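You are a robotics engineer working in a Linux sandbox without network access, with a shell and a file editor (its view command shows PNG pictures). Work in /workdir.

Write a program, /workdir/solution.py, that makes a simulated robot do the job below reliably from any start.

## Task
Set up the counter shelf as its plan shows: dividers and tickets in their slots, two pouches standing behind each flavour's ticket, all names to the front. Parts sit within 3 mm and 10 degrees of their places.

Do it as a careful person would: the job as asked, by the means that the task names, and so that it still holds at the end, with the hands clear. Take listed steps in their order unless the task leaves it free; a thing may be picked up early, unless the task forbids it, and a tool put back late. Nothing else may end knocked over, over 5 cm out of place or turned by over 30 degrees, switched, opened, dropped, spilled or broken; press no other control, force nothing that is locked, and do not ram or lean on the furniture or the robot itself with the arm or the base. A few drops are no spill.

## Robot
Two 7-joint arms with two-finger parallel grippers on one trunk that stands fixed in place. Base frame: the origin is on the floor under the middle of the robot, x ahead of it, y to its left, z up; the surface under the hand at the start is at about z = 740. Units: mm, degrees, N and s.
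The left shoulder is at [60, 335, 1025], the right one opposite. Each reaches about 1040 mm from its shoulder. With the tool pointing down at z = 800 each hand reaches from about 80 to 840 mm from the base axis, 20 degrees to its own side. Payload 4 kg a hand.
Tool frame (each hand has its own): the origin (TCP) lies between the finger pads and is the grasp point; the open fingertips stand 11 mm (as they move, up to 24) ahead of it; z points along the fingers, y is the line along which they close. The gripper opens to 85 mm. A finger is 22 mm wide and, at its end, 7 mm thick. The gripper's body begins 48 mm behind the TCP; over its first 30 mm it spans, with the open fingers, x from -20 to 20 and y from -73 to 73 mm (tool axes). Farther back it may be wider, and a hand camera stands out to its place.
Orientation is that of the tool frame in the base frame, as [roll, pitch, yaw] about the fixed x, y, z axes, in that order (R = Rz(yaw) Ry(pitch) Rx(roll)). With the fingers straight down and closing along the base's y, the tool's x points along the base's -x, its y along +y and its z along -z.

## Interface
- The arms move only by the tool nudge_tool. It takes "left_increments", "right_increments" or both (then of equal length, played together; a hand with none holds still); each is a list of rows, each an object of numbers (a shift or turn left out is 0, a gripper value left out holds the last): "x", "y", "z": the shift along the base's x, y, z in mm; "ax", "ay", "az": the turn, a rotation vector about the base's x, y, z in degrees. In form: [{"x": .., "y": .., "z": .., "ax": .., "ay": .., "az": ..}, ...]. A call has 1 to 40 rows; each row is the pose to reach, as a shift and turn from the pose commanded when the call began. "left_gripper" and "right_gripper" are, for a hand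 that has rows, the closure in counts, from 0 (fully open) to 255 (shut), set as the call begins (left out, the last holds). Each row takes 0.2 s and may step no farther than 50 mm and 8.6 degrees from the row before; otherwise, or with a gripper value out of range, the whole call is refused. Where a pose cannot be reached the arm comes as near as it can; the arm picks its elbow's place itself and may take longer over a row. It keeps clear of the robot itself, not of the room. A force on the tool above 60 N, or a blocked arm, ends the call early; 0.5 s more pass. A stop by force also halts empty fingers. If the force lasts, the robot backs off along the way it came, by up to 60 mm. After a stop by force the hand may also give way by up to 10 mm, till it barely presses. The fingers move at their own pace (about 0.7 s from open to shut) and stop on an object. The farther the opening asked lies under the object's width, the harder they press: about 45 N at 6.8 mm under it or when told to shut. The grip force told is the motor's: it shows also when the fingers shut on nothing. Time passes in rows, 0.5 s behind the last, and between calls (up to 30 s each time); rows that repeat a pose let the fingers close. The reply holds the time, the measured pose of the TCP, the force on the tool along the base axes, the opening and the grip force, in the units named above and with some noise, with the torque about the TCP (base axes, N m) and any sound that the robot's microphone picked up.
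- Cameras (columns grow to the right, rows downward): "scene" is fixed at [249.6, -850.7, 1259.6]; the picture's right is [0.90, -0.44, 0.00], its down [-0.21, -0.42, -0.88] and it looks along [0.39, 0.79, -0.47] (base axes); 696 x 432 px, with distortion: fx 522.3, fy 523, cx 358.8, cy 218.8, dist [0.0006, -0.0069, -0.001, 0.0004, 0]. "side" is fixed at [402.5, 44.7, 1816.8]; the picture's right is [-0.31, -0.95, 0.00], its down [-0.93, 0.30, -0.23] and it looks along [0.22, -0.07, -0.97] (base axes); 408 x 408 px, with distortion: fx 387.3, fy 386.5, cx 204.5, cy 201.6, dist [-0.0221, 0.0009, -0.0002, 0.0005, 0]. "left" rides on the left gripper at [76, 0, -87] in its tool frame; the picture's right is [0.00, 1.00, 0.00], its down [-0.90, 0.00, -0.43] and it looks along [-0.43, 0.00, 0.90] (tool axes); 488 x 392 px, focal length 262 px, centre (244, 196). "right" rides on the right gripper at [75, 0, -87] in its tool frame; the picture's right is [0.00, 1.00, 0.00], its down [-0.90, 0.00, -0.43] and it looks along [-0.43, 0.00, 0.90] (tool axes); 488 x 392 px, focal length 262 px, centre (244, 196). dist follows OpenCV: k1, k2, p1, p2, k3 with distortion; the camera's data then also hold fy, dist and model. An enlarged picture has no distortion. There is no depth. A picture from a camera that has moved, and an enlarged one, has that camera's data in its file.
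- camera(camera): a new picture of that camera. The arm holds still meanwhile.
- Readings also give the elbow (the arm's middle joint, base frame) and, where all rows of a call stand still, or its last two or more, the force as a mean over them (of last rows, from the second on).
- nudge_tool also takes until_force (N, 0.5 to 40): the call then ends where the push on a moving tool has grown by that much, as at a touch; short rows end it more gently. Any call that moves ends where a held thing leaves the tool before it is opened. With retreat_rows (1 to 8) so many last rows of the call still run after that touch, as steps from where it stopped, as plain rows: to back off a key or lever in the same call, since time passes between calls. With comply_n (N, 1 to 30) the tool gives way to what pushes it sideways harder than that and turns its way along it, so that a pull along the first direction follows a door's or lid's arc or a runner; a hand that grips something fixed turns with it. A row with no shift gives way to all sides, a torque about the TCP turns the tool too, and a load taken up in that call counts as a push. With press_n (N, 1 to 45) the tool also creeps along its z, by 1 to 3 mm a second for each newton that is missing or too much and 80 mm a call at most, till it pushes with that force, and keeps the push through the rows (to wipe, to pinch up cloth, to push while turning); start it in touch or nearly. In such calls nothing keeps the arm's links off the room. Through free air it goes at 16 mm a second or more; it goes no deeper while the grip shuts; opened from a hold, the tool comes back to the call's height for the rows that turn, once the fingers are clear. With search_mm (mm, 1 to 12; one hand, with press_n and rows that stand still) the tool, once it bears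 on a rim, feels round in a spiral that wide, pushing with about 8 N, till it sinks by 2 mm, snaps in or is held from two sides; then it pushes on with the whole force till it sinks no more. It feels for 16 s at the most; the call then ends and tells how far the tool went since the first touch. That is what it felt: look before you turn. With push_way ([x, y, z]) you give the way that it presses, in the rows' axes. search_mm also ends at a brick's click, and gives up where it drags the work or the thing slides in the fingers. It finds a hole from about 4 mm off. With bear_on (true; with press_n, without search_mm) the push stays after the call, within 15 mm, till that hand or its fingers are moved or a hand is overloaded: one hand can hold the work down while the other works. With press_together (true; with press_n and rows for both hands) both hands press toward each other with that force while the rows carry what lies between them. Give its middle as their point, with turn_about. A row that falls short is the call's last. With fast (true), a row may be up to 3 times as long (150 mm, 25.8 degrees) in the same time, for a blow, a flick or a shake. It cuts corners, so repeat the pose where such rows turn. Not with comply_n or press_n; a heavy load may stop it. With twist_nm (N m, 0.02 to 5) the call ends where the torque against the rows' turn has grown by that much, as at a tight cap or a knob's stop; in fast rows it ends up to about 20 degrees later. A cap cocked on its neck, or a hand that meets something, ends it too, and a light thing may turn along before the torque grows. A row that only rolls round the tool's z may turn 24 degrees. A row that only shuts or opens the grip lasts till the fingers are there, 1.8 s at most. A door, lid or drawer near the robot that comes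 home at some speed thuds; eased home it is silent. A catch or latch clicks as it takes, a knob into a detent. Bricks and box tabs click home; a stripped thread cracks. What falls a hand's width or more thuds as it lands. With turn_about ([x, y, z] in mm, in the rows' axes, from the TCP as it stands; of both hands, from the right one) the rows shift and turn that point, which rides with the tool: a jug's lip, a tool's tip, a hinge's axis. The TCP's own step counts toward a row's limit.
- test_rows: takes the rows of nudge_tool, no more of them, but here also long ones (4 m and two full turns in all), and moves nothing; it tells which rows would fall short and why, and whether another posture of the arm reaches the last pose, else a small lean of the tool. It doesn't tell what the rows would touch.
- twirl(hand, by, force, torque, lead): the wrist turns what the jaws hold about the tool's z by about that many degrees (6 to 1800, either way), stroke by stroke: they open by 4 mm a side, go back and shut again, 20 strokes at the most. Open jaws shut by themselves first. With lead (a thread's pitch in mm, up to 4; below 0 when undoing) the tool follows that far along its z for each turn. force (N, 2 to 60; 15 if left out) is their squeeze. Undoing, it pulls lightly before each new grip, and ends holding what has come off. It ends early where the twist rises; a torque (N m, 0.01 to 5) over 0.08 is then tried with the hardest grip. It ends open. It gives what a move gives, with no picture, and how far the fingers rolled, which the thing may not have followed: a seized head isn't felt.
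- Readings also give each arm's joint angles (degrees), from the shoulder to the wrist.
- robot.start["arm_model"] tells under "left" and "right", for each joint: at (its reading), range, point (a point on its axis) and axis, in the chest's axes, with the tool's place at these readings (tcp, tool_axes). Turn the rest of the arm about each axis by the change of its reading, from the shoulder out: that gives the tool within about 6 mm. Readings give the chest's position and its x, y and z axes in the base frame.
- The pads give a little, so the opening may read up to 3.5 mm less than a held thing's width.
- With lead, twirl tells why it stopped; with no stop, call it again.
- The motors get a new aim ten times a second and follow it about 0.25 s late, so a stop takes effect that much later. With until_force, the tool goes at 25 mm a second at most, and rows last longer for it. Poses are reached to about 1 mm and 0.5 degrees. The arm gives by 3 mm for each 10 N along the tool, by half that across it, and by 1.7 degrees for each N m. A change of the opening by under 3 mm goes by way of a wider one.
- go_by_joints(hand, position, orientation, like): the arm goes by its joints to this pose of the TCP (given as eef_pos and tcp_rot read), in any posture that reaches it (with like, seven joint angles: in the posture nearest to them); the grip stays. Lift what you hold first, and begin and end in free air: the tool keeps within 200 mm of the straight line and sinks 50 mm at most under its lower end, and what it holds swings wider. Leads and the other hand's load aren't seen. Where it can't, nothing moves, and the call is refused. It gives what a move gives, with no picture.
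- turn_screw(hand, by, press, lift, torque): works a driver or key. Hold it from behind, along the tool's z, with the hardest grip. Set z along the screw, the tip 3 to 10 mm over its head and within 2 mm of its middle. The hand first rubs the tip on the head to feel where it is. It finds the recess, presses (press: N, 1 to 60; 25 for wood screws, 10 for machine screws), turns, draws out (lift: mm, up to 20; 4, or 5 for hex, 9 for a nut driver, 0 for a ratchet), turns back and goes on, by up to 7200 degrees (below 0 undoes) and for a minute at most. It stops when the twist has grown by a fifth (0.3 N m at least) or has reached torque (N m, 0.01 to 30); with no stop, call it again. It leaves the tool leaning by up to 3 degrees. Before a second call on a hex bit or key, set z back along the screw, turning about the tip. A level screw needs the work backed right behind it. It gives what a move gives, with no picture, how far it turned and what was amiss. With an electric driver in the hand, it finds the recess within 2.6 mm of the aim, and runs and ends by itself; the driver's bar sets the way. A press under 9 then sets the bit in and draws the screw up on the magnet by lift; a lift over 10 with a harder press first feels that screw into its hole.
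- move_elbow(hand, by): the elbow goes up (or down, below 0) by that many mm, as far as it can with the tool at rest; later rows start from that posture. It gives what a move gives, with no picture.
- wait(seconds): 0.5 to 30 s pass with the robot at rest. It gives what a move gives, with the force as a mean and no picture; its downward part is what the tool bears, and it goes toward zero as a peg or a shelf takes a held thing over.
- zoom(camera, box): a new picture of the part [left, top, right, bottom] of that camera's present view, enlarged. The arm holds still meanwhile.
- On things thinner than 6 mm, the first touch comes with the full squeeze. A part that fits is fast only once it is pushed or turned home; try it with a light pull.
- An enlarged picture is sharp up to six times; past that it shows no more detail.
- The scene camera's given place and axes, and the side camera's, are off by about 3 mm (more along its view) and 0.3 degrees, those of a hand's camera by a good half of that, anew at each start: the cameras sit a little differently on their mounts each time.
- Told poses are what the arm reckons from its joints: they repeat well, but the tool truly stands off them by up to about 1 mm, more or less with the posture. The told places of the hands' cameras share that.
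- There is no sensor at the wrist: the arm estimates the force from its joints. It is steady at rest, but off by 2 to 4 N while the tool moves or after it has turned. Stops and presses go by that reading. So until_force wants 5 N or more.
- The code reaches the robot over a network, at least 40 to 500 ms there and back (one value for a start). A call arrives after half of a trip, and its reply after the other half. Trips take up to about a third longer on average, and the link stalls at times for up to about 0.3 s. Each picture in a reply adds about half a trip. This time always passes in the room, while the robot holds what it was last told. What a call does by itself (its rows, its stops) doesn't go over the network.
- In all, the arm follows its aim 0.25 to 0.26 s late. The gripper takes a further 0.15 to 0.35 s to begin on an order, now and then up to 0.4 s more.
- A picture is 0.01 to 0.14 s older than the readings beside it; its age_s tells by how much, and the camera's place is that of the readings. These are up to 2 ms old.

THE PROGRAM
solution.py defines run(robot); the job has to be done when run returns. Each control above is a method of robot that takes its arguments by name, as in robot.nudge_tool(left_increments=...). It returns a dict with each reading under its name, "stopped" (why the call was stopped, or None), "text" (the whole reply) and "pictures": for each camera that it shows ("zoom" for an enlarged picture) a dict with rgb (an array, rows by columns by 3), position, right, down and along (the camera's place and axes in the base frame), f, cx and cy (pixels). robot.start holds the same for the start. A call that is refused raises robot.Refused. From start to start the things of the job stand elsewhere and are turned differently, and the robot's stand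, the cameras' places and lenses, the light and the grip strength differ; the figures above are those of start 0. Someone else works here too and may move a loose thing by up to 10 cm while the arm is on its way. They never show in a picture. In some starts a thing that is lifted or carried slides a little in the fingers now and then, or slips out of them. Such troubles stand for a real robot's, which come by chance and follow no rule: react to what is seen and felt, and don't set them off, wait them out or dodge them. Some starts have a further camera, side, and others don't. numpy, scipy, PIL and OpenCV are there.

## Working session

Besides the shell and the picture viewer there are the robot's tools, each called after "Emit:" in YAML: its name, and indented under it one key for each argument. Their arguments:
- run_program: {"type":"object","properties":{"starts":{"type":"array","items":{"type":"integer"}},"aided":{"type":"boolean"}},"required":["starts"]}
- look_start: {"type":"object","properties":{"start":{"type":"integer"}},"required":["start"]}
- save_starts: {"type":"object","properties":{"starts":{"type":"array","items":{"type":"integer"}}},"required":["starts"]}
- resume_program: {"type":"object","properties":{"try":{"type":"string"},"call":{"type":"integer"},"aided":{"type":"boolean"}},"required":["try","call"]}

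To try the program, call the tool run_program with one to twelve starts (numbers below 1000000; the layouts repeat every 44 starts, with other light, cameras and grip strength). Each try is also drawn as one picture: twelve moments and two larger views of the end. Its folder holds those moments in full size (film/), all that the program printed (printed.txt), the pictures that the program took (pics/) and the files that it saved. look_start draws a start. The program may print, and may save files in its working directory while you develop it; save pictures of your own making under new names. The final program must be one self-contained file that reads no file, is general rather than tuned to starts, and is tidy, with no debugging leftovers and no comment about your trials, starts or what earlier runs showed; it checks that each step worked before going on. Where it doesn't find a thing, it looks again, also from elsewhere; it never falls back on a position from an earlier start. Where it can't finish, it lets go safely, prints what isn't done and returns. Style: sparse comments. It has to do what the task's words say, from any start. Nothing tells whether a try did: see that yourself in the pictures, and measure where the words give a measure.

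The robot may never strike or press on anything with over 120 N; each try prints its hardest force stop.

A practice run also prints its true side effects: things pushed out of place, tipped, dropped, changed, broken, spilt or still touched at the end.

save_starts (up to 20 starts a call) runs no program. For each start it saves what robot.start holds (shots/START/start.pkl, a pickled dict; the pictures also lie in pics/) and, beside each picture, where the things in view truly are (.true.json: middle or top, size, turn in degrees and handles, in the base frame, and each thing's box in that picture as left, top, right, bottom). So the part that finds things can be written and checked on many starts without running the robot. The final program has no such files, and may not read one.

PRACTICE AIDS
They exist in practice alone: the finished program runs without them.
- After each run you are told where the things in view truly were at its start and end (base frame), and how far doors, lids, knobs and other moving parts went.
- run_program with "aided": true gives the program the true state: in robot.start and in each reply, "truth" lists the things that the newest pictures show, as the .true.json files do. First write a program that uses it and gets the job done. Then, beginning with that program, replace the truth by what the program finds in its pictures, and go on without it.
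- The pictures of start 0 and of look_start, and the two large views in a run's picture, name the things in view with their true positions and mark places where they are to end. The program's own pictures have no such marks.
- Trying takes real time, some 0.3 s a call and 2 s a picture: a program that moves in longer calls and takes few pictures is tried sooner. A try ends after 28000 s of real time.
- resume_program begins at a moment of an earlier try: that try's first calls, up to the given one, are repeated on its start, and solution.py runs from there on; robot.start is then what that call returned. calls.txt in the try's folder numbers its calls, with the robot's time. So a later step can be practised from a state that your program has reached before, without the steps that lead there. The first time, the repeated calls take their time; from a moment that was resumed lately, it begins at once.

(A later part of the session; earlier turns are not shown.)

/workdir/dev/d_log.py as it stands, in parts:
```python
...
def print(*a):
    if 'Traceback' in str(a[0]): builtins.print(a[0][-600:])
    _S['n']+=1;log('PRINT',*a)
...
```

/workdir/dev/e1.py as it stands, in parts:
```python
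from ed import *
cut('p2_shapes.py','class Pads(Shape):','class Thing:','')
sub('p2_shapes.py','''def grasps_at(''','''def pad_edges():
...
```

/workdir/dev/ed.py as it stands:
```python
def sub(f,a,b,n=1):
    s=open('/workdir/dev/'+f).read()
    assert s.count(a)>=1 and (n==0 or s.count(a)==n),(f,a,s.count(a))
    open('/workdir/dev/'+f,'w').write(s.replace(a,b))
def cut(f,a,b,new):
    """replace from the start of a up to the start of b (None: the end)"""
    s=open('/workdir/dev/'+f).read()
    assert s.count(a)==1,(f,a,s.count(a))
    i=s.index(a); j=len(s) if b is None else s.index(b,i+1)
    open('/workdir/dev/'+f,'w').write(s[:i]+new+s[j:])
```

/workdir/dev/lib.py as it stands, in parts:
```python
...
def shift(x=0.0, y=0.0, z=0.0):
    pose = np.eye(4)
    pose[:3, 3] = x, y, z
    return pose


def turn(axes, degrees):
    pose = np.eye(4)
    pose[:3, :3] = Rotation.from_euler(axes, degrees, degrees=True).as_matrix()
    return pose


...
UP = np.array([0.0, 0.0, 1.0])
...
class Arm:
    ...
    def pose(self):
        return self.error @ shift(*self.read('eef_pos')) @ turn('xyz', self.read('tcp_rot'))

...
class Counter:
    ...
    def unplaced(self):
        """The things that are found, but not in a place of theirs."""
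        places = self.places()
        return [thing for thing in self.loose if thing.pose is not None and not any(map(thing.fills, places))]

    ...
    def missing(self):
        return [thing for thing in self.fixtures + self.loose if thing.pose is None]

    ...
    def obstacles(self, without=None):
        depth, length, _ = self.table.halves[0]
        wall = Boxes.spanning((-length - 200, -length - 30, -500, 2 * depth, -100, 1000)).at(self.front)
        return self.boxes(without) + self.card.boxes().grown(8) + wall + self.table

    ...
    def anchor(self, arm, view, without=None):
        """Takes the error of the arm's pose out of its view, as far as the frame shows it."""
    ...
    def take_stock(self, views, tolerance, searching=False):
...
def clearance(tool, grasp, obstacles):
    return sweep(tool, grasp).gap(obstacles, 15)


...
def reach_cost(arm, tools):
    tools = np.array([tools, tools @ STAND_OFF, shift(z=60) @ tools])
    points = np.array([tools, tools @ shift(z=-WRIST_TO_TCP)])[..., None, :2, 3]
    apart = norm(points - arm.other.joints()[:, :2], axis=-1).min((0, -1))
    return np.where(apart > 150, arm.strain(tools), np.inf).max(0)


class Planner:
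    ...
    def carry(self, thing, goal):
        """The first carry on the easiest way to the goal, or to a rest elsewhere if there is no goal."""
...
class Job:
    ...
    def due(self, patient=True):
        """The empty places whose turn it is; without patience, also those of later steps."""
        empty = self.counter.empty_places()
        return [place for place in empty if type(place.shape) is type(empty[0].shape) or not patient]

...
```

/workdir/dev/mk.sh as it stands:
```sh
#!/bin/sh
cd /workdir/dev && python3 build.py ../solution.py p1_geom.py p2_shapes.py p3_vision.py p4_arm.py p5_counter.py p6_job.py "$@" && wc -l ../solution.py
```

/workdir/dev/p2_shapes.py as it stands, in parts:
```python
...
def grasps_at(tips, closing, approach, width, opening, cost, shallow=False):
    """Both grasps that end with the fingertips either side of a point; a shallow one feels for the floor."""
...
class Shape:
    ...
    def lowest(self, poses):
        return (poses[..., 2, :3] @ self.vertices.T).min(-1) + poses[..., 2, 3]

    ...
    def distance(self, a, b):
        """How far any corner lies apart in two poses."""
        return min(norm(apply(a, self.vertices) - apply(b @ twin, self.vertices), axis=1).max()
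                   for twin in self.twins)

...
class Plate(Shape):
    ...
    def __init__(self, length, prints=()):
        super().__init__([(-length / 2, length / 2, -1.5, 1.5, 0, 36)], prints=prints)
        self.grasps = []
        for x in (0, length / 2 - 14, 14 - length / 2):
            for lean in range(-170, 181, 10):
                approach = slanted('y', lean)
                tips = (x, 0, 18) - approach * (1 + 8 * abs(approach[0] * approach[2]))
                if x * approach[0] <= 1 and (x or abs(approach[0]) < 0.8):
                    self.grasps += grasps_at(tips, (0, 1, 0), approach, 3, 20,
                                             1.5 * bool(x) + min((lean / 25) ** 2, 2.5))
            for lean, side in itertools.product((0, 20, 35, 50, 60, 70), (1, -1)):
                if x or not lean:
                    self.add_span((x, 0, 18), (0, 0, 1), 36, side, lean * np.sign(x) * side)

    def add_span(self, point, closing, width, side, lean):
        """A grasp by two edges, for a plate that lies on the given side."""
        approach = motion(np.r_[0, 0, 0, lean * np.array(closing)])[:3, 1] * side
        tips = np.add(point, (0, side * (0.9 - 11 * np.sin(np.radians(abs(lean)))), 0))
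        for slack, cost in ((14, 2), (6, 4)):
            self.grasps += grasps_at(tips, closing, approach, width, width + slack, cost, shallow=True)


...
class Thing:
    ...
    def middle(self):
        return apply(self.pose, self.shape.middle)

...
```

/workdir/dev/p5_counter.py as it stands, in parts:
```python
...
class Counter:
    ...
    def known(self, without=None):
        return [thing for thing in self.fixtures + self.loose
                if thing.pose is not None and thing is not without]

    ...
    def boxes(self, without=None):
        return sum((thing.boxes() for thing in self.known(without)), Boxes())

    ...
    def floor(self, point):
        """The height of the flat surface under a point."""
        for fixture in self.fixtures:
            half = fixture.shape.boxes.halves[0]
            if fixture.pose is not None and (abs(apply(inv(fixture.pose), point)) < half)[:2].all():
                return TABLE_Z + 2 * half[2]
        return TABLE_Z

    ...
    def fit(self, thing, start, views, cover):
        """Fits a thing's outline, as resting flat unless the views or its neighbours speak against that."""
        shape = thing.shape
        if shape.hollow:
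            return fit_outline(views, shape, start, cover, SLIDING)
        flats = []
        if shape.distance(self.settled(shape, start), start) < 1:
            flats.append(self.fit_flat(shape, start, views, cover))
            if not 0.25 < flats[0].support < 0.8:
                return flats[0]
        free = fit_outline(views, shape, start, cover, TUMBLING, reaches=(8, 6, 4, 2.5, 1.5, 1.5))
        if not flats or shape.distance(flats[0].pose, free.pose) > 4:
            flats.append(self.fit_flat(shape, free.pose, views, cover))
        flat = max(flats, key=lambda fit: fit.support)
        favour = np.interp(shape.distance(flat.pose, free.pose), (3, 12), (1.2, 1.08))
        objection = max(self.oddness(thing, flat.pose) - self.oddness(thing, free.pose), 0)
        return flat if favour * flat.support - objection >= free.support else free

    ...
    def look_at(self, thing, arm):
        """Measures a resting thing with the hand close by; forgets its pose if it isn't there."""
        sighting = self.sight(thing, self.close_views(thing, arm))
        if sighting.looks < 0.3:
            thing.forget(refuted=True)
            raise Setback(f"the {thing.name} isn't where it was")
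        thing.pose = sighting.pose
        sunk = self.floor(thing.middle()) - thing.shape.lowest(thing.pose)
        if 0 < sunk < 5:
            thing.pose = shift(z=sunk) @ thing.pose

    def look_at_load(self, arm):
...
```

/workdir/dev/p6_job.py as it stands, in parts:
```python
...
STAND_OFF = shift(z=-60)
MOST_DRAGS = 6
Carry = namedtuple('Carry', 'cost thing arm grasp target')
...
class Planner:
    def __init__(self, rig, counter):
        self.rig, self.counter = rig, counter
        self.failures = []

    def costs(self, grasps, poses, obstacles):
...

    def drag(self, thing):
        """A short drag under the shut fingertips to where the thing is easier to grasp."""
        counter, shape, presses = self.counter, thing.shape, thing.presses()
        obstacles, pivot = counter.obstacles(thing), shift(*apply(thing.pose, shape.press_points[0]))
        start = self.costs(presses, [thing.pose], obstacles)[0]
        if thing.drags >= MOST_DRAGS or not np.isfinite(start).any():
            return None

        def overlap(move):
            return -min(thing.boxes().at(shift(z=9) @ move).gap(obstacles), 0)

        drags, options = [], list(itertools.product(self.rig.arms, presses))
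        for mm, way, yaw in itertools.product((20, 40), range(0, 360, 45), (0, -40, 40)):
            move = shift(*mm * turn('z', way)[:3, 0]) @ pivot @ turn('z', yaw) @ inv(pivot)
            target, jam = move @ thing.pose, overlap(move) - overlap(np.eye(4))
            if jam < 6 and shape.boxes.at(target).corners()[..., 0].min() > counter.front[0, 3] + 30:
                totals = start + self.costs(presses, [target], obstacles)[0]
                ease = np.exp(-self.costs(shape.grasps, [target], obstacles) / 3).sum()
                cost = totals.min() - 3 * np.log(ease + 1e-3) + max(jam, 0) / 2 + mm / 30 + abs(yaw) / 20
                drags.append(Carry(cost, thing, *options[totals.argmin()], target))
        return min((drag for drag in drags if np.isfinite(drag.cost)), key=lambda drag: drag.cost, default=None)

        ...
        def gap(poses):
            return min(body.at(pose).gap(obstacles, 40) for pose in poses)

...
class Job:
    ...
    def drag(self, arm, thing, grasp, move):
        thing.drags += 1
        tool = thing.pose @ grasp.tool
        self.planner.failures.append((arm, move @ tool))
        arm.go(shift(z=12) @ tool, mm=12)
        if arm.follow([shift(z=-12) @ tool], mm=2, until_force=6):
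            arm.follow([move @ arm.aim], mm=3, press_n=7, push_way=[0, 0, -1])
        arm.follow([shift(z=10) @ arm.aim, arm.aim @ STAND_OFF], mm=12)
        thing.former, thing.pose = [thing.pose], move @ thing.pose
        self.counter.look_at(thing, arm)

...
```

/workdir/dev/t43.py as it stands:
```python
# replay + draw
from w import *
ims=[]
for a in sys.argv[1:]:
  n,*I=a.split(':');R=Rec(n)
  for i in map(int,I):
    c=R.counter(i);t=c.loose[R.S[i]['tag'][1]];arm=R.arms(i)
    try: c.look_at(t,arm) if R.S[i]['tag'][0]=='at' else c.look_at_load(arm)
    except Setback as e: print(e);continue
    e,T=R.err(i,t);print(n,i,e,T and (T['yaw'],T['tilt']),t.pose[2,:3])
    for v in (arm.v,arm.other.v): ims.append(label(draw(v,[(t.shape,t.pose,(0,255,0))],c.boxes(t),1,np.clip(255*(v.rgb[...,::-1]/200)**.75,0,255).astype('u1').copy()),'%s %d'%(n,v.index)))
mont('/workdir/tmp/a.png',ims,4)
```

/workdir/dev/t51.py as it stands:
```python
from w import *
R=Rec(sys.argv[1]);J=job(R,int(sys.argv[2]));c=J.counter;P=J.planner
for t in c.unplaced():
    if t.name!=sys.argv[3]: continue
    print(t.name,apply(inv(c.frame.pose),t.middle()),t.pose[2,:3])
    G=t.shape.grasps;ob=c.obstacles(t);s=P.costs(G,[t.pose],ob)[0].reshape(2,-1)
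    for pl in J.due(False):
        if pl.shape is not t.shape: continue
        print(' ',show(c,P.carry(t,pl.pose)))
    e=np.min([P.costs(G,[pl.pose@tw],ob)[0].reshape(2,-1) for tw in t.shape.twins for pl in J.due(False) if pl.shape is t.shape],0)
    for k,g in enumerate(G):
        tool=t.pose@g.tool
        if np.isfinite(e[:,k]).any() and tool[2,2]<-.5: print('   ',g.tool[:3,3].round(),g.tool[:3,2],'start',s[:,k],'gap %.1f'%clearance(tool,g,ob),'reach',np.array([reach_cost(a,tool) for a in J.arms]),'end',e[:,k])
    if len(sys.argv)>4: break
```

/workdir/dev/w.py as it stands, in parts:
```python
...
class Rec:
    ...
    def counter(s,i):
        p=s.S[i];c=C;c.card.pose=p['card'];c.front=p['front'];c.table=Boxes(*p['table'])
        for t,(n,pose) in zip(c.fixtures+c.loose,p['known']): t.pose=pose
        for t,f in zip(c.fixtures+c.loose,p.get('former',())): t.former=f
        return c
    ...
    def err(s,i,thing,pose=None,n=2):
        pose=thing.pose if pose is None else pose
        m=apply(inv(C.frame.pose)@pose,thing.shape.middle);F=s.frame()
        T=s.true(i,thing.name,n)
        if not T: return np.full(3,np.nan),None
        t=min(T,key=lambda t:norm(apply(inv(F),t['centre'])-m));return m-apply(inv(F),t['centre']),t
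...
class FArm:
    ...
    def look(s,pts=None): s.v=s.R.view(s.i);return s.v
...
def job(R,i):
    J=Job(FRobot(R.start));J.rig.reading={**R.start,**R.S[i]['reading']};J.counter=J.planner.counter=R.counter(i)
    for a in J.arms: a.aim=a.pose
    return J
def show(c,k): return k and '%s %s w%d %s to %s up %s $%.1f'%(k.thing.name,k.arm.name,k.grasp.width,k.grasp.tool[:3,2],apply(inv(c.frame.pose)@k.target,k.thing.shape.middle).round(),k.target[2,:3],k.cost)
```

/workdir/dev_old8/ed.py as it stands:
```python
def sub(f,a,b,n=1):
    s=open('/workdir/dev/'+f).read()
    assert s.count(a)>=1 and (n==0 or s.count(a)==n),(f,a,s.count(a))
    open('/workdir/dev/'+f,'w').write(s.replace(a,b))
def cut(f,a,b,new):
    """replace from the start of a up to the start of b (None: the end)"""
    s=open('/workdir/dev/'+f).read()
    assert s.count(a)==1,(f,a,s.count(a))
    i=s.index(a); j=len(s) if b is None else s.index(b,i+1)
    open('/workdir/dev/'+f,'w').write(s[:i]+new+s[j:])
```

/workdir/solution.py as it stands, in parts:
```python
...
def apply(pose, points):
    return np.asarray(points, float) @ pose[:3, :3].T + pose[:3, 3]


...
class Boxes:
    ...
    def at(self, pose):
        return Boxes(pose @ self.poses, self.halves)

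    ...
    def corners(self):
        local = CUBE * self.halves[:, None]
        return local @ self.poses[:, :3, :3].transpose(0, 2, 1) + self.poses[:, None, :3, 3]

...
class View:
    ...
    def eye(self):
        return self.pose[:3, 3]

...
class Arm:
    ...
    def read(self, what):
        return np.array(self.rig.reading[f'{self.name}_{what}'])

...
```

```bash
cd /workdir/dev; export OMP_NUM_THREADS=1 OPENBLAS_NUM_THREADS=1; cat > t82.py <<'EOF'
# first survey replay
from w import *
for n in sys.argv[1:]:
    R=Rec(n);c=R.counter(6);t0=time.time()
    for t in c.loose+c.fixtures: t.searches=0
    def av(k): a=FArm(R,k);return c.anchor(a,a.look())
    c.take_stock([av(k) for k in range(6,30)],4,True)
    E=[(norm(R.err(6,t,n=24)[0]),t.name) for t in c.loose if t.pose is not None]
    print(n,'missing',[t.name for t in c.missing()],'worst %.1f %s'%max(E),round(time.time()-t0),flush=True)
EOF
timeout 570 python3 t82.py 019_start{10,18,19,22} 015_start{12,13} > /workdir/tmp/o0.txt 2>&1 & sleep 2; timeout 570 python3 t82.py 019_start{23,24,25,26} 015_start{16,21} > /workdir/tmp/o1.txt 2>&1; wait; cat /workdir/tmp/o[01].txt
```

```text
019_start10 missing [] worst 2.1 gathiya pouch 66
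019_start18 missing [] worst 2.3 ratlami sev pouch 83
019_start19 missing [] worst 2.4 ratlami sev pouch 73
019_start22 missing [] worst 3.2 pudina mix pouch 66
015_start12 missing [] worst 2.7 ratlami sev pouch 60
015_start13 missing [] worst 4.7 pudina mix pouch 66
019_start23 missing [] worst 3.1 ratlami sev pouch 72
019_start24 missing [] worst 2.5 ratlami sev pouch 75
019_start25 missing [] worst 2.5 gathiya pouch 72
019_start26 missing [] worst 2.6 ratlami sev pouch 71
015_start16 missing [] worst 3.9 pudina mix pouch 61
015_start21 missing [] worst 2.3 pudina mix pouch 76
```

```bash
cd /workdir/dev; export OMP_NUM_THREADS=1 OPENBLAS_NUM_THREADS=1; cat > e3.py <<'EOF'
from ed import *
sub('p2_shapes.py','''                    self.add_span((x, 0, 18), (0, 0, 1), 36, side, lean * np.sign(x) * side)
''','''                    self.grasps += self.spans((x, 0, 18), (0, 0, 1), 36, side, lean * np.sign(x) * side)
            for lean, side, slope in itertools.product((35, 50, 65), (1, -1), (-15, 15)) if x else ():
                sloping = shift(z=18) @ turn('x', slope) @ shift(0, 4.5 * side, -18)
                self.grasps += [span._replace(tool=sloping @ span.tool, cost=span.cost + 4) for span in
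                                self.spans((x, 0, 18), (0, 0, 1), 36, side, lean * np.sign(x) * side)]
            for approach in (UP, -UP):
                self.grasps += grasps_at((x, 0, 18) - 12 * approach, (0, 1, 0), approach, 3, 11, 5 + bool(x))
''')
sub('p2_shapes.py','''    def add_span(self, point, closing, width, side, lean):
        """A grasp by two edges, for a plate that lies on the given side."""''','''    @staticmethod
    def spans(point, closing, width, side, lean):
        """Grasps by two edges, for a plate that lies on the given side."""''')
sub('p2_shapes.py','''        for slack, cost in ((14, 2), (6, 4)):
            self.grasps += grasps_at(tips, closing, approach, width, width + slack, cost, shallow=True)''','''        return [grasp for slack, cost in ((14, 2), (6, 4))
                for grasp in grasps_at(tips, closing, approach, width, width + slack, cost, shallow=True)]''')
sub('p2_shapes.py','self.add_span(','self.grasps += self.spans(')
EOF
cp p2_shapes.py /workdir/tmp/p2_before.py; python3 e3.py; python3 t70.py 019_start25 45 divider 30 0 > /workdir/tmp/o1.txt 2>&1 & sleep 2; python3 t70.py 019_start25 85 ticket 30 0; wait; cat /workdir/tmp/o1.txt; python3 t51.py 019_start23 71 divider | grep -v start; python3 t51.py 019_start23 133 divider | grep -v start
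```

```text
[141. -39.  23.] yaw 7 slopes [-2. 22.]  rest False ('ratlami sev ', True, 0, -1)
[141. -31.  20.] yaw 0 slopes [ 0. 15.]  rest False ('ratlami sev ', True, 0, 1)
[146. -35.  22.] yaw 7 slopes [ -2. -18.]  rest False ('ratlami sev ', True, 0, 0)
['019_start25', '85', 'ticket', '30', '0'] 27 [ 3.29 11.32 14.68] 97
[ -23. -155.   18.] yaw 89 slopes [-0.  0.]  rest False ('divider', True, 0, -4)
['019_start25', '45', 'divider', '30', '0'] 29 [17.12 19.91 23.73] 85
divider [  17.34 -142.08   26.  ] [-0.  0.  1.]
  None
  None
divider [   0.26 -152.28   26.  ] [-0.  0.  1.]
  None
  None
divider [  22.26 -142.73   15.51] [ 0.01 -0.92 -0.39]
  None
```

```bash
cd /workdir/dev; export OMP_NUM_THREADS=1 OPENBLAS_NUM_THREADS=1; sed -i 's/(x, 0, 18) - 12 \* approach/(x, 0, 18) - 13 * approach/' p2_shapes.py; cat > t83.py <<'EOF'
from w import *
R=Rec(sys.argv[1]);J=job(R,int(sys.argv[2]));c=J.counter;P=J.planner
t=[t for t in c.unplaced() if t.name==sys.argv[3]][0];G=t.shape.grasps;ob=c.obstacles(t)
print(show(c,P.carry(t,J.due()[0].pose)),show(c,P.carry(t,None)))
for g in G:
    tool=t.pose@g.tool;r=np.array([reach_cost(a,tool) for a in J.arms])
    if np.isfinite(r).any() and (gap:=clearance(tool,g,ob))>-.6: print(g.width,g.opening,g.cost,g.tool[:3,3].round(),g.tool[:3,2],'gap %.1f'%gap,r)
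EOF
python3 t83.py 019_start23 71 divider; python3 t83.py 019_start23 133 divider
```

```text
divider right w3 [-0. -0. -1.] to [-0.  9. 32.] up [0. 0. 1.] $9.0 divider left w3 [-0. -0. -1.] to [ -36. -153.   26.] up [-0.  0.  1.] $9.0
3 11 5 [ 0.  0. 55.] [-0. -0. -1.] gap 0.8 [0. 0.]
3 11 6 [37.  0. 55.] [-0. -0. -1.] gap 0.8 [0.01 0.  ]
3 11 6 [-37.   0.  55.] [-0. -0. -1.] gap 0.8 [0. 0.]
None None
```

```bash
cd /workdir/dev; export OMP_NUM_THREADS=1 OPENBLAS_NUM_THREADS=1; sed -i 's/(-15, 15)) if x else/(-20, 20)) if x else/; s/4.5 \* side, -18/5.8 * side, -18/' p2_shapes.py; python3 t83.py 019_start23 133 divider; python3 t70.py 019_start25 45 divider 30 0 > /workdir/tmp/o1.txt 2>&1 & sleep 2; python3 t70.py 019_start25 85 ticket 30 0; wait; cat /workdir/tmp/o1.txt
```

```text
None None
[141. -39.  23.] yaw 7 slopes [-2. 22.]  rest False ('ratlami sev ', True, 0, -1)
[141. -31.  20.] yaw 0 slopes [ 0. 15.]  rest False ('ratlami sev ', True, 0, 2)
[146. -35.  22.] yaw 7 slopes [ -2. -18.]  rest False ('ratlami sev ', True, 0, 0)
['019_start25', '85', 'ticket', '30', '0'] 27 [ 3.29 11.32 14.68] 122
[  69. -173.   14.] yaw 90 slopes [  0. -13.]  rest False ('divider', True, 0, -3)
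[ -23. -155.   18.] yaw 89 slopes [-0.  0.]  rest False ('divider', True, 0, -4)
[ -44. -156.   14.] yaw 82 slopes [ 0. 15.]  rest False ('divider', True, 0, -3)
['019_start25', '45', 'divider', '30', '0'] 27 [16.03 19.88 23.1 ] 111
```

```bash
cd /workdir/dev; export OMP_NUM_THREADS=1 OPENBLAS_NUM_THREADS=1; sed -i "s/>-.6: print/>-2.5 and g.width>3: print/" t83.py; echo "print(t.shape.lowest(t.pose)-740, apply(inv(c.rack.pose),t.middle()))" >> t83.py; python3 t83.py 019_start23 133 divider
```

```text
None None
36 42 4 [ 45. -24.  18.] [-0.34  0.94  0.  ] gap -2.2 [0.63  inf]
6.5761622528465296 [22.35 10.28 15.51]
```

```bash
cd /workdir/dev; export OMP_NUM_THREADS=1 OPENBLAS_NUM_THREADS=1; sed -i 's/(-20, 20)) if x else/(-16, 16)) if x else/; s/5.8 \* side, -18/4.6 * side, -18/' p2_shapes.py; cat > e4.py <<'EOF'
from ed import *
sub('p5_counter.py','''
        sunk = self.floor(thing.middle()) - thing.shape.lowest(thing.pose)
        if 0 < sunk < 5:
            thing.pose = shift(z=sunk) @ thing.pose''','')
sub('p5_counter.py','''        if not flats or shape.distance(flats[0].pose''','''        sunk = self.floor(apply(free.pose, shape.middle)) - shape.lowest(free.pose)
        if 0 < sunk < 5:
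            free = free._replace(pose=shift(z=sunk) @ free.pose)
        if not flats or shape.distance(flats[0].pose''')
sub('p6_job.py','''        self.failures = []
''','''        self.failures, self.homes = [], {}
''')
sub('p6_job.py','''        drags, options = [], list(itertools.product(self.rig.arms, presses))
        for mm, way, yaw in itertools.product((20, 40), range(0, 360, 45), (0, -40, 40)):
            move = shift(*mm * turn('z', way)[:3, 0]) @ pivot @ turn('z', yaw) @ inv(pivot)
            target, jam = move @ thing.pose, overlap(move) - overlap(np.eye(4))
            if jam < 6 and shape.boxes.at(target).corners()[..., 0].min() > counter.front[0, 3] + 30:
''','''        drags, options = [], list(itertools.product(self.rig.arms, presses))
        for mm, way, yaw in itertools.product((20, 40), range(0, 360, 45), (0, -40, 40)):
            step = mm * turn('z', way)[:3, 0]
            move = shift(*step) @ pivot @ turn('z', yaw) @ inv(pivot)
            target, jam = move @ thing.pose, overlap(move) - overlap(np.eye(4))
            on_table = shape.boxes.at(target).corners()[..., 0].min() > counter.front[0, 3] + 30
            if jam < 6 and on_table and not self.tows_too_far(thing, step):
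''')
sub('p6_job.py','''    def drag(self, thing):''','''    def tows_too_far(self, thing, step):
        """Whether what the thing lies on would end out of place if it came along."""
        shifts = [fixture.middle() - self.homes.setdefault(fixture, fixture.middle())
                  for fixture in self.counter.known()
                  if fixture.shape.hollow and fixture.boxes().gap(thing.boxes()) < 3]
        return any(norm(so_far + step) > 42 for so_far in shifts)

    def drag(self, thing):''')
sub('p6_job.py','MOST_DRAGS = 6','MOST_DRAGS = 8')
sub('p6_job.py','press_n=7','press_n=6')
EOF
python3 e4.py; python3 t70.py 019_start25 45 divider 30 0 > /workdir/tmp/o1.txt 2>&1 & sleep 2; python3 t43.py 019_start19:344:362 019_start23:320:230; wait; cat /workdir/tmp/o1.txt; ./mk.sh d_log.py; python3 -c "import ast;ast.parse(open('/workdir/solution.py').read())"; grep -n "limit" d_log.py | cut -c1-200
```

```text
019_start19 344 [-0.15  0.52  1.68] (-88.0, 98) [-0.    0.99 -0.14]
019_start19 362 [-0.67  1.53  1.79] (-88.0, 98) [ 0.03  0.99 -0.11]
019_start23 320 [-1.16  0.21  0.48] (-95.0, 17) [-0.26  0.04  0.96]
019_start23 230 [-0.75 -0.14  1.38] (-98.0, 67) [ 0.01 -0.91 -0.4 ]
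[  69. -173.   14.] yaw 90 slopes [  0. -13.]  rest False ('divider', True, 0, -3)
[ -23. -155.   18.] yaw 89 slopes [-0.  0.]  rest False ('divider', True, 0, -4)
[ -44. -156.   14.] yaw 82 slopes [ 0. 15.]  rest False ('divider', True, 0, -3)
['019_start25', '45', 'divider', '30', '0'] 27 [16.03 19.88 23.1 ] 106
2085 ../solution.py
5:_log=open('log.txt','w'); _shots=[]; _S={'truth':{}, 'tag':'', 'job':None,'frame':None,'t0':time.time(),'n':0,'limit':4200,'most':14,'surveys':0}
104:    if time.time()-_S['t0']>_S['limit'] or _S['n']>_S['most']: raise KeyboardInterrupt
```

```bash
cd /workdir/dev; sed -i 's/4.6 \* side, -18/3.8 * side, -18/' p2_shapes.py; ./mk.sh d_log.py; export OMP_NUM_THREADS=1; python3 t70.py 019_start25 45 divider 30 0; python3 -m pyflakes ../solution.py 2>&1 | head -3
```

```text
2085 ../solution.py
[ -23. -155.   18.] yaw 89 slopes [-0.  0.]  rest False ('divider', True, 0, -4)
['019_start25', '45', 'divider', '30', '0'] 29 [17.12 19.91 23.71] 99
python3.13: No module named pyflakes
```

Emit:
run_program:
  starts: [27,28,29,30,31,24,51,62]
  aided: true

```text
start 27: the program ran to its end; ended at 1766 s after 862 calls; force stops 0; side effects: none; picture: runs/020_start27/film.png
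truly, at the start (base frame, mm): counter shelf frame middle [698.0, -20.0, 777.0], turned -90.0 degrees; row divider middle [546.0, 16.0, 766.0], turned -90.0 degrees; row divider middle [546.0, -20.0, 766.0], turned -90.0 degrees; row divider middle [546.0, -56.0, 766.0], turned -90.0 degrees; aloo sev ticket middle [522.0, -135.0, 766.0], turned -90.0 degrees; small aloo sev pouch middle [579.0, 362.0, 755.0], turned -86.0 degrees; small aloo sev pouch middle [704.0, -409.0, 796.0], turned -82.0 degrees; ratlami sev ticket middle [522.0, 95.0, 766.0], turned -90.0 degrees; small ratlami sev pouch middle [586.0, -309.0, 755.0], turned 85.0 degrees; small ratlami sev pouch middle [698.0, 254.0, 797.0], turned -100.0 degrees; gathiya ticket middle [570.0, -135.0, 766.0], turned -90.0 degrees; small gathiya pouch middle [579.0, 251.0, 754.0], turned 87.0 degrees; small gathiya pouch middle [704.0, -308.0, 796.0], turned 82.0 degrees; pudina mix ticket middle [570.0, 95.0, 766.0], turned -90.0 degrees; small pudina mix pouch middle [586.0, -406.0, 755.0], turned -87.0 degrees; small pudina mix pouch middle [697.0, 357.0, 796.0], turned 96.0 degrees
truly, at the end (base frame, mm): counter shelf frame middle [698.0, -20.0, 777.0], turned -90.0 degrees; row divider middle [708.0, -19.0, 772.0], turned -90.0 degrees; row divider middle [708.0, -109.0, 772.0], turned -90.0 degrees; row divider middle [708.0, 70.0, 772.0], turned -90.0 degrees; aloo sev ticket middle [643.0, 115.0, 772.0], turned -90.0 degrees; small aloo sev pouch middle [680.0, 116.0, 806.0], turned -89.0 degrees; small aloo sev pouch middle [727.0, 116.0, 806.0], turned -92.0 degrees; ratlami sev ticket middle [642.0, 26.0, 772.0], turned -91.0 degrees; small ratlami sev pouch middle [678.0, 25.0, 807.0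], turned -92.0 degrees; small ratlami sev pouch middle [726.0, 25.0, 807.0], turned -89.0 degrees; gathiya ticket middle [642.0, -65.0, 772.0], turned -90.0 degrees; small gathiya pouch middle [678.0, -64.0, 806.0], turned -89.0 degrees; small gathiya pouch middle [726.0, -64.0, 806.0], turned -93.0 degrees; pudina mix ticket middle [643.0, -154.0, 772.0], turned -90.0 degrees; small pudina mix pouch middle [678.0, -153.0, 806.0], turned -84.0 degrees; small pudina mix pouch middle [725.0, -153.0, 806.0], turned -88.0 degrees
VERDICT worst 2.2 OK

start 28: the program ran to its end; ended at 1294 s after 705 calls; force stops 0; side effects: none; picture: runs/020_start28/film.png
truly, at the start (base frame, mm): counter shelf frame middle [698.0, -20.0, 777.0], turned -90.0 degrees; row divider middle [542.0, 5.0, 766.0], turned -92.0 degrees; row divider middle [540.0, -31.0, 766.0], turned -92.0 degrees; row divider middle [539.0, -67.0, 766.0], turned -92.0 degrees; aloo sev ticket middle [512.0, -145.0, 766.0], turned -92.0 degrees; small aloo sev pouch middle [567.0, 370.0, 755.0], turned -82.0 degrees; small aloo sev pouch middle [714.0, -391.0, 796.0], turned -81.0 degrees; ratlami sev ticket middle [520.0, 85.0, 766.0], turned -92.0 degrees; small ratlami sev pouch middle [594.0, -294.0, 755.0], turned 86.0 degrees; small ratlami sev pouch middle [693.0, 270.0, 797.0], turned -96.0 degrees; gathiya ticket middle [560.0, -147.0, 766.0], turned -92.0 degrees; small gathiya pouch middle [574.0, 259.0, 754.0], turned 91.0 degrees; small gathiya pouch middle [712.0, -290.0, 796.0], turned 83.0 degrees; pudina mix ticket middle [568.0, 83.0, 766.0], turned -92.0 degrees; small pudina mix pouch middle [596.0, -391.0, 755.0], turned -86.0 degrees; small pudina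 mix pouch middle [695.0, 387.0, 796.0], turned -87.0 degrees
truly, at the end (base frame, mm): counter shelf frame middle [698.0, -20.0, 777.0], turned -90.0 degrees; row divider middle [708.0, -20.0, 772.0], turned -90.0 degrees; row divider middle [708.0, -110.0, 772.0], turned -90.0 degrees; row divider middle [707.0, 70.0, 772.0], turned -90.0 degrees; aloo sev ticket middle [642.0, 115.0, 772.0], turned -90.0 degrees; small aloo sev pouch middle [678.0, 115.0, 806.0], turned -90.0 degrees; small aloo sev pouch middle [726.0, 116.0, 806.0], turned -92.0 degrees; ratlami sev ticket middle [643.0, 25.0, 772.0], turned -90.0 degrees; small ratlami sev pouch middle [678.0, 24.0, 807.0], turned -91.0 degrees; small ratlami sev pouch middle [726.0, 24.0, 807.0], turned -92.0 degrees; gathiya ticket middle [643.0, -65.0, 772.0], turned -90.0 degrees; small gathiya pouch middle [679.0, -65.0, 806.0], turned -90.0 degrees; small gathiya pouch middle [726.0, -64.0, 806.0], turned -91.0 degrees; pudina mix ticket middle [642.0, -155.0, 772.0], turned -90.0 degrees; small pudina mix pouch middle [677.0, -154.0, 806.0], turned -89.0 degrees; small pudina mix pouch middle [725.0, -154.0, 806.0], turned -88.0 degrees
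VERDICT worst 1.4 OK

start 29: the program ran to its end; ended at 1336 s after 735 calls; force stops 0; side effects: none; picture: runs/020_start29/film.png
truly, at the start (base frame, mm): counter shelf frame middle [698.0, 80.0, 777.0], turned -90.0 degrees; row divider middle [546.0, 116.0, 766.0], turned -90.0 degrees; row divider middle [546.0, 80.0, 766.0], turned -90.0 degrees; row divider middle [546.0, 44.0, 766.0], turned -90.0 degrees; aloo sev ticket middle [522.0, -35.0, 766.0], turned -90.0 degrees; small aloo sev pouch middle [579.0, 461.0, 755.0], turned -86.0 degrees; small aloo sev pouch middle [675.0, -314.0, 796.0], turned -83.0 degrees; ratlami sev ticket middle [522.0, 195.0, 766.0], turned -90.0 degrees; small ratlami sev pouch middle [559.0, -212.0, 755.0], turned 84.0 degrees; small ratlami sev pouch middle [698.0, 354.0, 797.0], turned -100.0 degrees; gathiya ticket middle [570.0, -35.0, 766.0], turned -90.0 degrees; small gathiya pouch middle [579.0, 351.0, 754.0], turned 87.0 degrees; small gathiya pouch middle [677.0, -213.0, 796.0], turned 81.0 degrees; pudina mix ticket middle [570.0, 195.0, 766.0], turned -90.0 degrees; small pudina mix pouch middle [557.0, -309.0, 755.0], turned -88.0 degrees; small pudina mix pouch middle [698.0, 456.0, 796.0], turned 96.0 degrees
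truly, at the end (base frame, mm): counter shelf frame middle [698.0, 80.0, 777.0], turned -90.0 degrees; row divider middle [708.0, -10.0, 772.0], turned -90.0 degrees; row divider middle [708.0, 80.0, 772.0], turned -90.0 degrees; row divider middle [707.0, 170.0, 772.0], turned -90.0 degrees; aloo sev ticket middle [642.0, 216.0, 772.0], turned -90.0 degrees; small aloo sev pouch middle [678.0, 215.0, 806.0], turned -91.0 degrees; small aloo sev pouch middle [726.0, 215.0, 806.0], turned -91.0 degrees; ratlami sev ticket middle [642.0, 125.0, 772.0], turned -90.0 degrees; small ratlami sev pouch middle [679.0, 125.0, 807.0], turned -90.0 degrees; small ratlami sev pouch middle [726.0, 125.0, 807.0], turned -90.0 degrees; gathiya ticket middle [642.0, 35.0, 772.0], turned -90.0 degrees; small gathiya pouch middle [678.0, 35.0, 806.0], turned -92.0 degrees; small gathiya pouch middle [726.0, 35.0, 806.0], turned -92.0 degrees; pudina mix ticket middle [643.0, -55.0, 772.0], turned -90.0 degrees; small pudina mix pouch middle [678.0, -54.0, 806.0], turned -89.0 degrees; small pudina mix pouch middle [725.0, -54.0, 806.0], turned -87.0 degrees
VERDICT worst 1.4 OK

start 30: the program ran to its end; ended at 1293 s after 695 calls; force stops 0; side effects: none; picture: runs/020_start30/film.png
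truly, at the start (base frame, mm): counter shelf frame middle [698.0, -20.0, 777.0], turned -90.0 degrees; row divider middle [536.0, 6.0, 766.0], turned -91.0 degrees; row divider middle [536.0, -30.0, 766.0], turned -91.0 degrees; row divider middle [535.0, -66.0, 766.0], turned -91.0 degrees; aloo sev ticket middle [509.0, -144.0, 766.0], turned -91.0 degrees; small aloo sev pouch middle [579.0, 362.0, 755.0], turned -86.0 degrees; small aloo sev pouch middle [681.0, -393.0, 796.0], turned -122.0 degrees; ratlami sev ticket middle [514.0, 86.0, 766.0], turned -91.0 degrees; small ratlami sev pouch middle [561.0, -296.0, 755.0], turned 90.0 degrees; small ratlami sev pouch middle [698.0, 254.0, 797.0], turned -100.0 degrees; gathiya ticket middle [557.0, -145.0, 766.0], turned -91.0 degrees; small gathiya pouch middle [579.0, 251.0, 754.0], turned 87.0 degrees; small gathiya pouch middle [678.0, -284.0, 796.0], turned 87.0 degrees; pudina mix ticket middle [562.0, 85.0, 766.0], turned -91.0 degrees; small pudina mix pouch middle [569.0, -393.0, 755.0], turned -82.0 degrees; small pudina mix pouch middle [697.0, 357.0, 796.0], turned 96.0 degrees
truly, at the end (base frame, mm): counter shelf frame middle [698.0, -20.0, 777.0], turned -90.0 degrees; row divider middle [707.0, -19.0, 772.0], turned -90.0 degrees; row divider middle [708.0, -109.0, 772.0], turned -90.0 degrees; row divider middle [707.0, 71.0, 772.0], turned -90.0 degrees; aloo sev ticket middle [642.0, 116.0, 772.0], turned -90.0 degrees; small aloo sev pouch middle [678.0, 115.0, 806.0], turned -91.0 degrees; small aloo sev pouch middle [726.0, 116.0, 806.0], turned -90.0 degrees; ratlami sev ticket middle [641.0, 26.0, 772.0], turned -90.0 degrees; small ratlami sev pouch middle [677.0, 25.0, 807.0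], turned -94.0 degrees; small ratlami sev pouch middle [726.0, 25.0, 807.0], turned -90.0 degrees; gathiya ticket middle [642.0, -64.0, 772.0], turned -90.0 degrees; small gathiya pouch middle [678.0, -64.0, 806.0], turned -89.0 degrees; small gathiya pouch middle [726.0, -64.0, 806.0], turned -88.0 degrees; pudina mix ticket middle [642.0, -154.0, 772.0], turned -90.0 degrees; small pudina mix pouch middle [678.0, -154.0, 806.0], turned -89.0 degrees; small pudina mix pouch middle [726.0, -153.0, 806.0], turned -88.0 degrees
VERDICT worst 2.0 OK

start 31: the program ran to its end; ended at 1661 s after 812 calls; force stops 0; side effects: none; picture: runs/020_start31/film.png
truly, at the start (base frame, mm): counter shelf frame middle [698.0, -20.0, 777.0], turned -90.0 degrees; row divider middle [546.0, 16.0, 766.0], turned -90.0 degrees; row divider middle [546.0, -20.0, 766.0], turned -90.0 degrees; row divider middle [546.0, -56.0, 766.0], turned -90.0 degrees; aloo sev ticket middle [522.0, -135.0, 766.0], turned -90.0 degrees; small aloo sev pouch middle [579.0, 361.0, 755.0], turned -86.0 degrees; small aloo sev pouch middle [702.0, -383.0, 796.0], turned -81.0 degrees; ratlami sev ticket middle [522.0, 95.0, 766.0], turned -90.0 degrees; small ratlami sev pouch middle [582.0, -286.0, 755.0], turned 86.0 degrees; small ratlami sev pouch middle [698.0, 254.0, 797.0], turned -100.0 degrees; gathiya ticket middle [570.0, -135.0, 766.0], turned -90.0 degrees; small gathiya pouch middle [579.0, 251.0, 754.0], turned 87.0 degrees; small gathiya pouch middle [700.0, -282.0, 796.0], turned 83.0 degrees; pudina mix ticket middle [570.0, 95.0, 766.0], turned -90.0 degrees; small pudina mix pouch middle [584.0, -383.0, 755.0], turned -86.0 degrees; small pudina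 mix pouch middle [698.0, 356.0, 796.0], turned 96.0 degrees
truly, at the end (base frame, mm): counter shelf frame middle [698.0, -20.0, 777.0], turned -90.0 degrees; row divider middle [707.0, -20.0, 772.0], turned -90.0 degrees; row divider middle [707.0, -110.0, 772.0], turned -90.0 degrees; row divider middle [708.0, 69.0, 772.0], turned -90.0 degrees; aloo sev ticket middle [642.0, 115.0, 772.0], turned -90.0 degrees; small aloo sev pouch middle [677.0, 114.0, 806.0], turned -92.0 degrees; small aloo sev pouch middle [726.0, 116.0, 806.0], turned -92.0 degrees; ratlami sev ticket middle [643.0, 25.0, 772.0], turned -90.0 degrees; small ratlami sev pouch middle [678.0, 24.0, 807.0], turned -91.0 degrees; small ratlami sev pouch middle [726.0, 23.0, 807.0], turned -93.0 degrees; gathiya ticket middle [643.0, -65.0, 772.0], turned -90.0 degrees; small gathiya pouch middle [677.0, -64.0, 806.0], turned -89.0 degrees; small gathiya pouch middle [726.0, -66.0, 806.0], turned -95.0 degrees; pudina mix ticket middle [642.0, -155.0, 772.0], turned -90.0 degrees; small pudina mix pouch middle [678.0, -155.0, 806.0], turned -93.0 degrees; small pudina mix pouch middle [725.0, -154.0, 806.0], turned -89.0 degrees
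VERDICT worst 2.1 OK

start 24: the program ran to its end; ended at 2016 s after 972 calls; force stops 0; side effects: none; picture: runs/020_start24/film.png
truly, at the start (base frame, mm): counter shelf frame middle [648.0, -70.0, 777.0], turned -90.0 degrees; row divider middle [494.0, -48.0, 766.0], turned -89.0 degrees; row divider middle [495.0, -84.0, 766.0], turned -89.0 degrees; row divider middle [496.0, -120.0, 766.0], turned -89.0 degrees; aloo sev ticket middle [474.0, -199.0, 766.0], turned -89.0 degrees; small aloo sev pouch middle [529.0, 312.0, 755.0], turned -86.0 degrees; small aloo sev pouch middle [635.0, -462.0, 796.0], turned -86.0 degrees; ratlami sev ticket middle [468.0, 31.0, 766.0], turned -89.0 degrees; small ratlami sev pouch middle [524.0, -354.0, 755.0], turned 81.0 degrees; small ratlami sev pouch middle [648.0, 204.0, 797.0], turned -100.0 degrees; gathiya ticket middle [522.0, -198.0, 766.0], turned -89.0 degrees; small gathiya pouch middle [529.0, 201.0, 754.0], turned 87.0 degrees; small gathiya pouch middle [641.0, -360.0, 796.0], turned 78.0 degrees; pudina mix ticket middle [516.0, 32.0, 766.0], turned -89.0 degrees; small pudina mix pouch middle [517.0, -451.0, 755.0], turned -91.0 degrees; small pudina mix pouch middle [647.0, 307.0, 796.0], turned 96.0 degrees
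truly, at the end (base frame, mm): counter shelf frame middle [648.0, -70.0, 777.0], turned -90.0 degrees; row divider middle [658.0, -160.0, 772.0], turned -90.0 degrees; row divider middle [658.0, -70.0, 772.0], turned -90.0 degrees; row divider middle [657.0, 20.0, 772.0], turned -90.0 degrees; aloo sev ticket middle [592.0, 65.0, 772.0], turned -90.0 degrees; small aloo sev pouch middle [628.0, 65.0, 806.0], turned -91.0 degrees; small aloo sev pouch middle [677.0, 65.0, 806.0], turned -90.0 degrees; ratlami sev ticket middle [592.0, -25.0, 772.0], turned -90.0 degrees; small ratlami sev pouch middle [627.0, -26.0, 807.0], turned -91.0 degrees; small ratlami sev pouch middle [675.0, -26.0, 807.0], turned -87.0 degrees; gathiya ticket middle [592.0, -115.0, 772.0], turned -90.0 degrees; small gathiya pouch middle [628.0, -115.0, 806.0], turned -90.0 degrees; small gathiya pouch middle [676.0, -115.0, 806.0], turned -91.0 degrees; pudina mix ticket middle [593.0, -204.0, 772.0], turned -90.0 degrees; small pudina mix pouch middle [627.0, -204.0, 806.0], turned -90.0 degrees; small pudina mix pouch middle [675.0, -205.0, 806.0], turned -91.0 degrees
VERDICT worst 1.6 OK

start 51: the program ran to its end; ended at 1971 s after 907 calls; force stops 0; side effects: none; picture: runs/020_start51/film.png
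truly, at the start (base frame, mm): counter shelf frame middle [698.0, -70.0, 777.0], turned -90.0 degrees; row divider middle [542.0, -46.0, 766.0], turned -93.0 degrees; row divider middle [541.0, -82.0, 766.0], turned -93.0 degrees; row divider middle [539.0, -118.0, 766.0], turned -93.0 degrees; aloo sev ticket middle [511.0, -196.0, 766.0], turned -93.0 degrees; small aloo sev pouch middle [579.0, 312.0, 755.0], turned -86.0 degrees; small aloo sev pouch middle [697.0, -443.0, 796.0], turned -77.0 degrees; ratlami sev ticket middle [522.0, 34.0, 766.0], turned -93.0 degrees; small ratlami sev pouch middle [571.0, -355.0, 755.0], turned 91.0 degrees; small ratlami sev pouch middle [698.0, 204.0, 797.0], turned -100.0 degrees; gathiya ticket middle [559.0, -198.0, 766.0], turned -93.0 degrees; small gathiya pouch middle [579.0, 201.0, 754.0], turned 87.0 degrees; small gathiya pouch middle [688.0, -343.0, 796.0], turned 87.0 degrees; pudina mix ticket middle [570.0, 32.0, 766.0], turned -93.0 degrees; small pudina mix pouch middle [580.0, -452.0, 755.0], turned -81.0 degrees; small pudina mix pouch middle [697.0, 307.0, 796.0], turned 96.0 degrees
truly, at the end (base frame, mm): counter shelf frame middle [698.0, -70.0, 777.0], turned -90.0 degrees; row divider middle [707.0, -69.0, 772.0], turned -90.0 degrees; row divider middle [708.0, -159.0, 772.0], turned -90.0 degrees; row divider middle [708.0, 20.0, 772.0], turned -90.0 degrees; aloo sev ticket middle [642.0, 65.0, 772.0], turned -90.0 degrees; small aloo sev pouch middle [678.0, 65.0, 806.0], turned -92.0 degrees; small aloo sev pouch middle [726.0, 65.0, 806.0], turned -90.0 degrees; ratlami sev ticket middle [642.0, -25.0, 772.0], turned -90.0 degrees; small ratlami sev pouch middle [678.0, -25.0, 807.0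], turned -93.0 degrees; small ratlami sev pouch middle [726.0, -25.0, 807.0], turned -89.0 degrees; gathiya ticket middle [642.0, -114.0, 772.0], turned -90.0 degrees; small gathiya pouch middle [678.0, -115.0, 806.0], turned -94.0 degrees; small gathiya pouch middle [726.0, -115.0, 806.0], turned -96.0 degrees; pudina mix ticket middle [643.0, -204.0, 772.0], turned -90.0 degrees; small pudina mix pouch middle [678.0, -205.0, 806.0], turned -92.0 degrees; small pudina mix pouch middle [726.0, -205.0, 806.0], turned -91.0 degrees
VERDICT worst 1.4 OK

start 62: the program ran to its end; ended at 1423 s after 725 calls; force stops 0; side effects: none; picture: runs/020_start62/film.png
truly, at the start (base frame, mm): counter shelf frame middle [748.0, -70.0, 777.0], turned -90.0 degrees; row divider middle [592.0, -50.0, 766.0], turned -89.0 degrees; row divider middle [593.0, -86.0, 766.0], turned -89.0 degrees; row divider middle [594.0, -122.0, 766.0], turned -89.0 degrees; aloo sev ticket middle [572.0, -201.0, 766.0], turned -89.0 degrees; small aloo sev pouch middle [629.0, 312.0, 755.0], turned -86.0 degrees; small aloo sev pouch middle [770.0, -459.0, 796.0], turned 149.0 degrees; ratlami sev ticket middle [566.0, 29.0, 766.0], turned -89.0 degrees; small ratlami sev pouch middle [620.0, -364.0, 755.0], turned 92.0 degrees; small ratlami sev pouch middle [748.0, 204.0, 797.0], turned -100.0 degrees; gathiya ticket middle [620.0, -200.0, 766.0], turned -89.0 degrees; small gathiya pouch middle [629.0, 201.0, 754.0], turned 87.0 degrees; small gathiya pouch middle [737.0, -350.0, 796.0], turned 89.0 degrees; pudina mix ticket middle [614.0, 30.0, 766.0], turned -89.0 degrees; small pudina mix pouch middle [631.0, -461.0, 755.0], turned -80.0 degrees; small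 pudina mix pouch middle [750.0, 326.0, 796.0], turned -98.0 degrees
truly, at the end (base frame, mm): counter shelf frame middle [748.0, -70.0, 777.0], turned -90.0 degrees; row divider middle [758.0, -70.0, 772.0], turned -90.0 degrees; row divider middle [758.0, -159.0, 772.0], turned -90.0 degrees; row divider middle [757.0, 20.0, 772.0], turned -90.0 degrees; aloo sev ticket middle [692.0, 65.0, 772.0], turned -90.0 degrees; small aloo sev pouch middle [728.0, 65.0, 806.0], turned -90.0 degrees; small aloo sev pouch middle [776.0, 65.0, 806.0], turned -90.0 degrees; ratlami sev ticket middle [692.0, -24.0, 772.0], turned -90.0 degrees; small ratlami sev pouch middle [728.0, -25.0, 807.0], turned -91.0 degrees; small ratlami sev pouch middle [776.0, -25.0, 807.0], turned -90.0 degrees; gathiya ticket middle [692.0, -115.0, 772.0], turned -90.0 degrees; small gathiya pouch middle [728.0, -115.0, 806.0], turned -93.0 degrees; small gathiya pouch middle [776.0, -113.0, 806.0], turned -89.0 degrees; pudina mix ticket middle [692.0, -204.0, 772.0], turned -90.0 degrees; small pudina mix pouch middle [727.0, -204.0, 806.0], turned -93.0 degrees; small pudina mix pouch middle [775.0, -205.0, 806.0], turned -92.0 degrees
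VERDICT worst 2.0 OK
```

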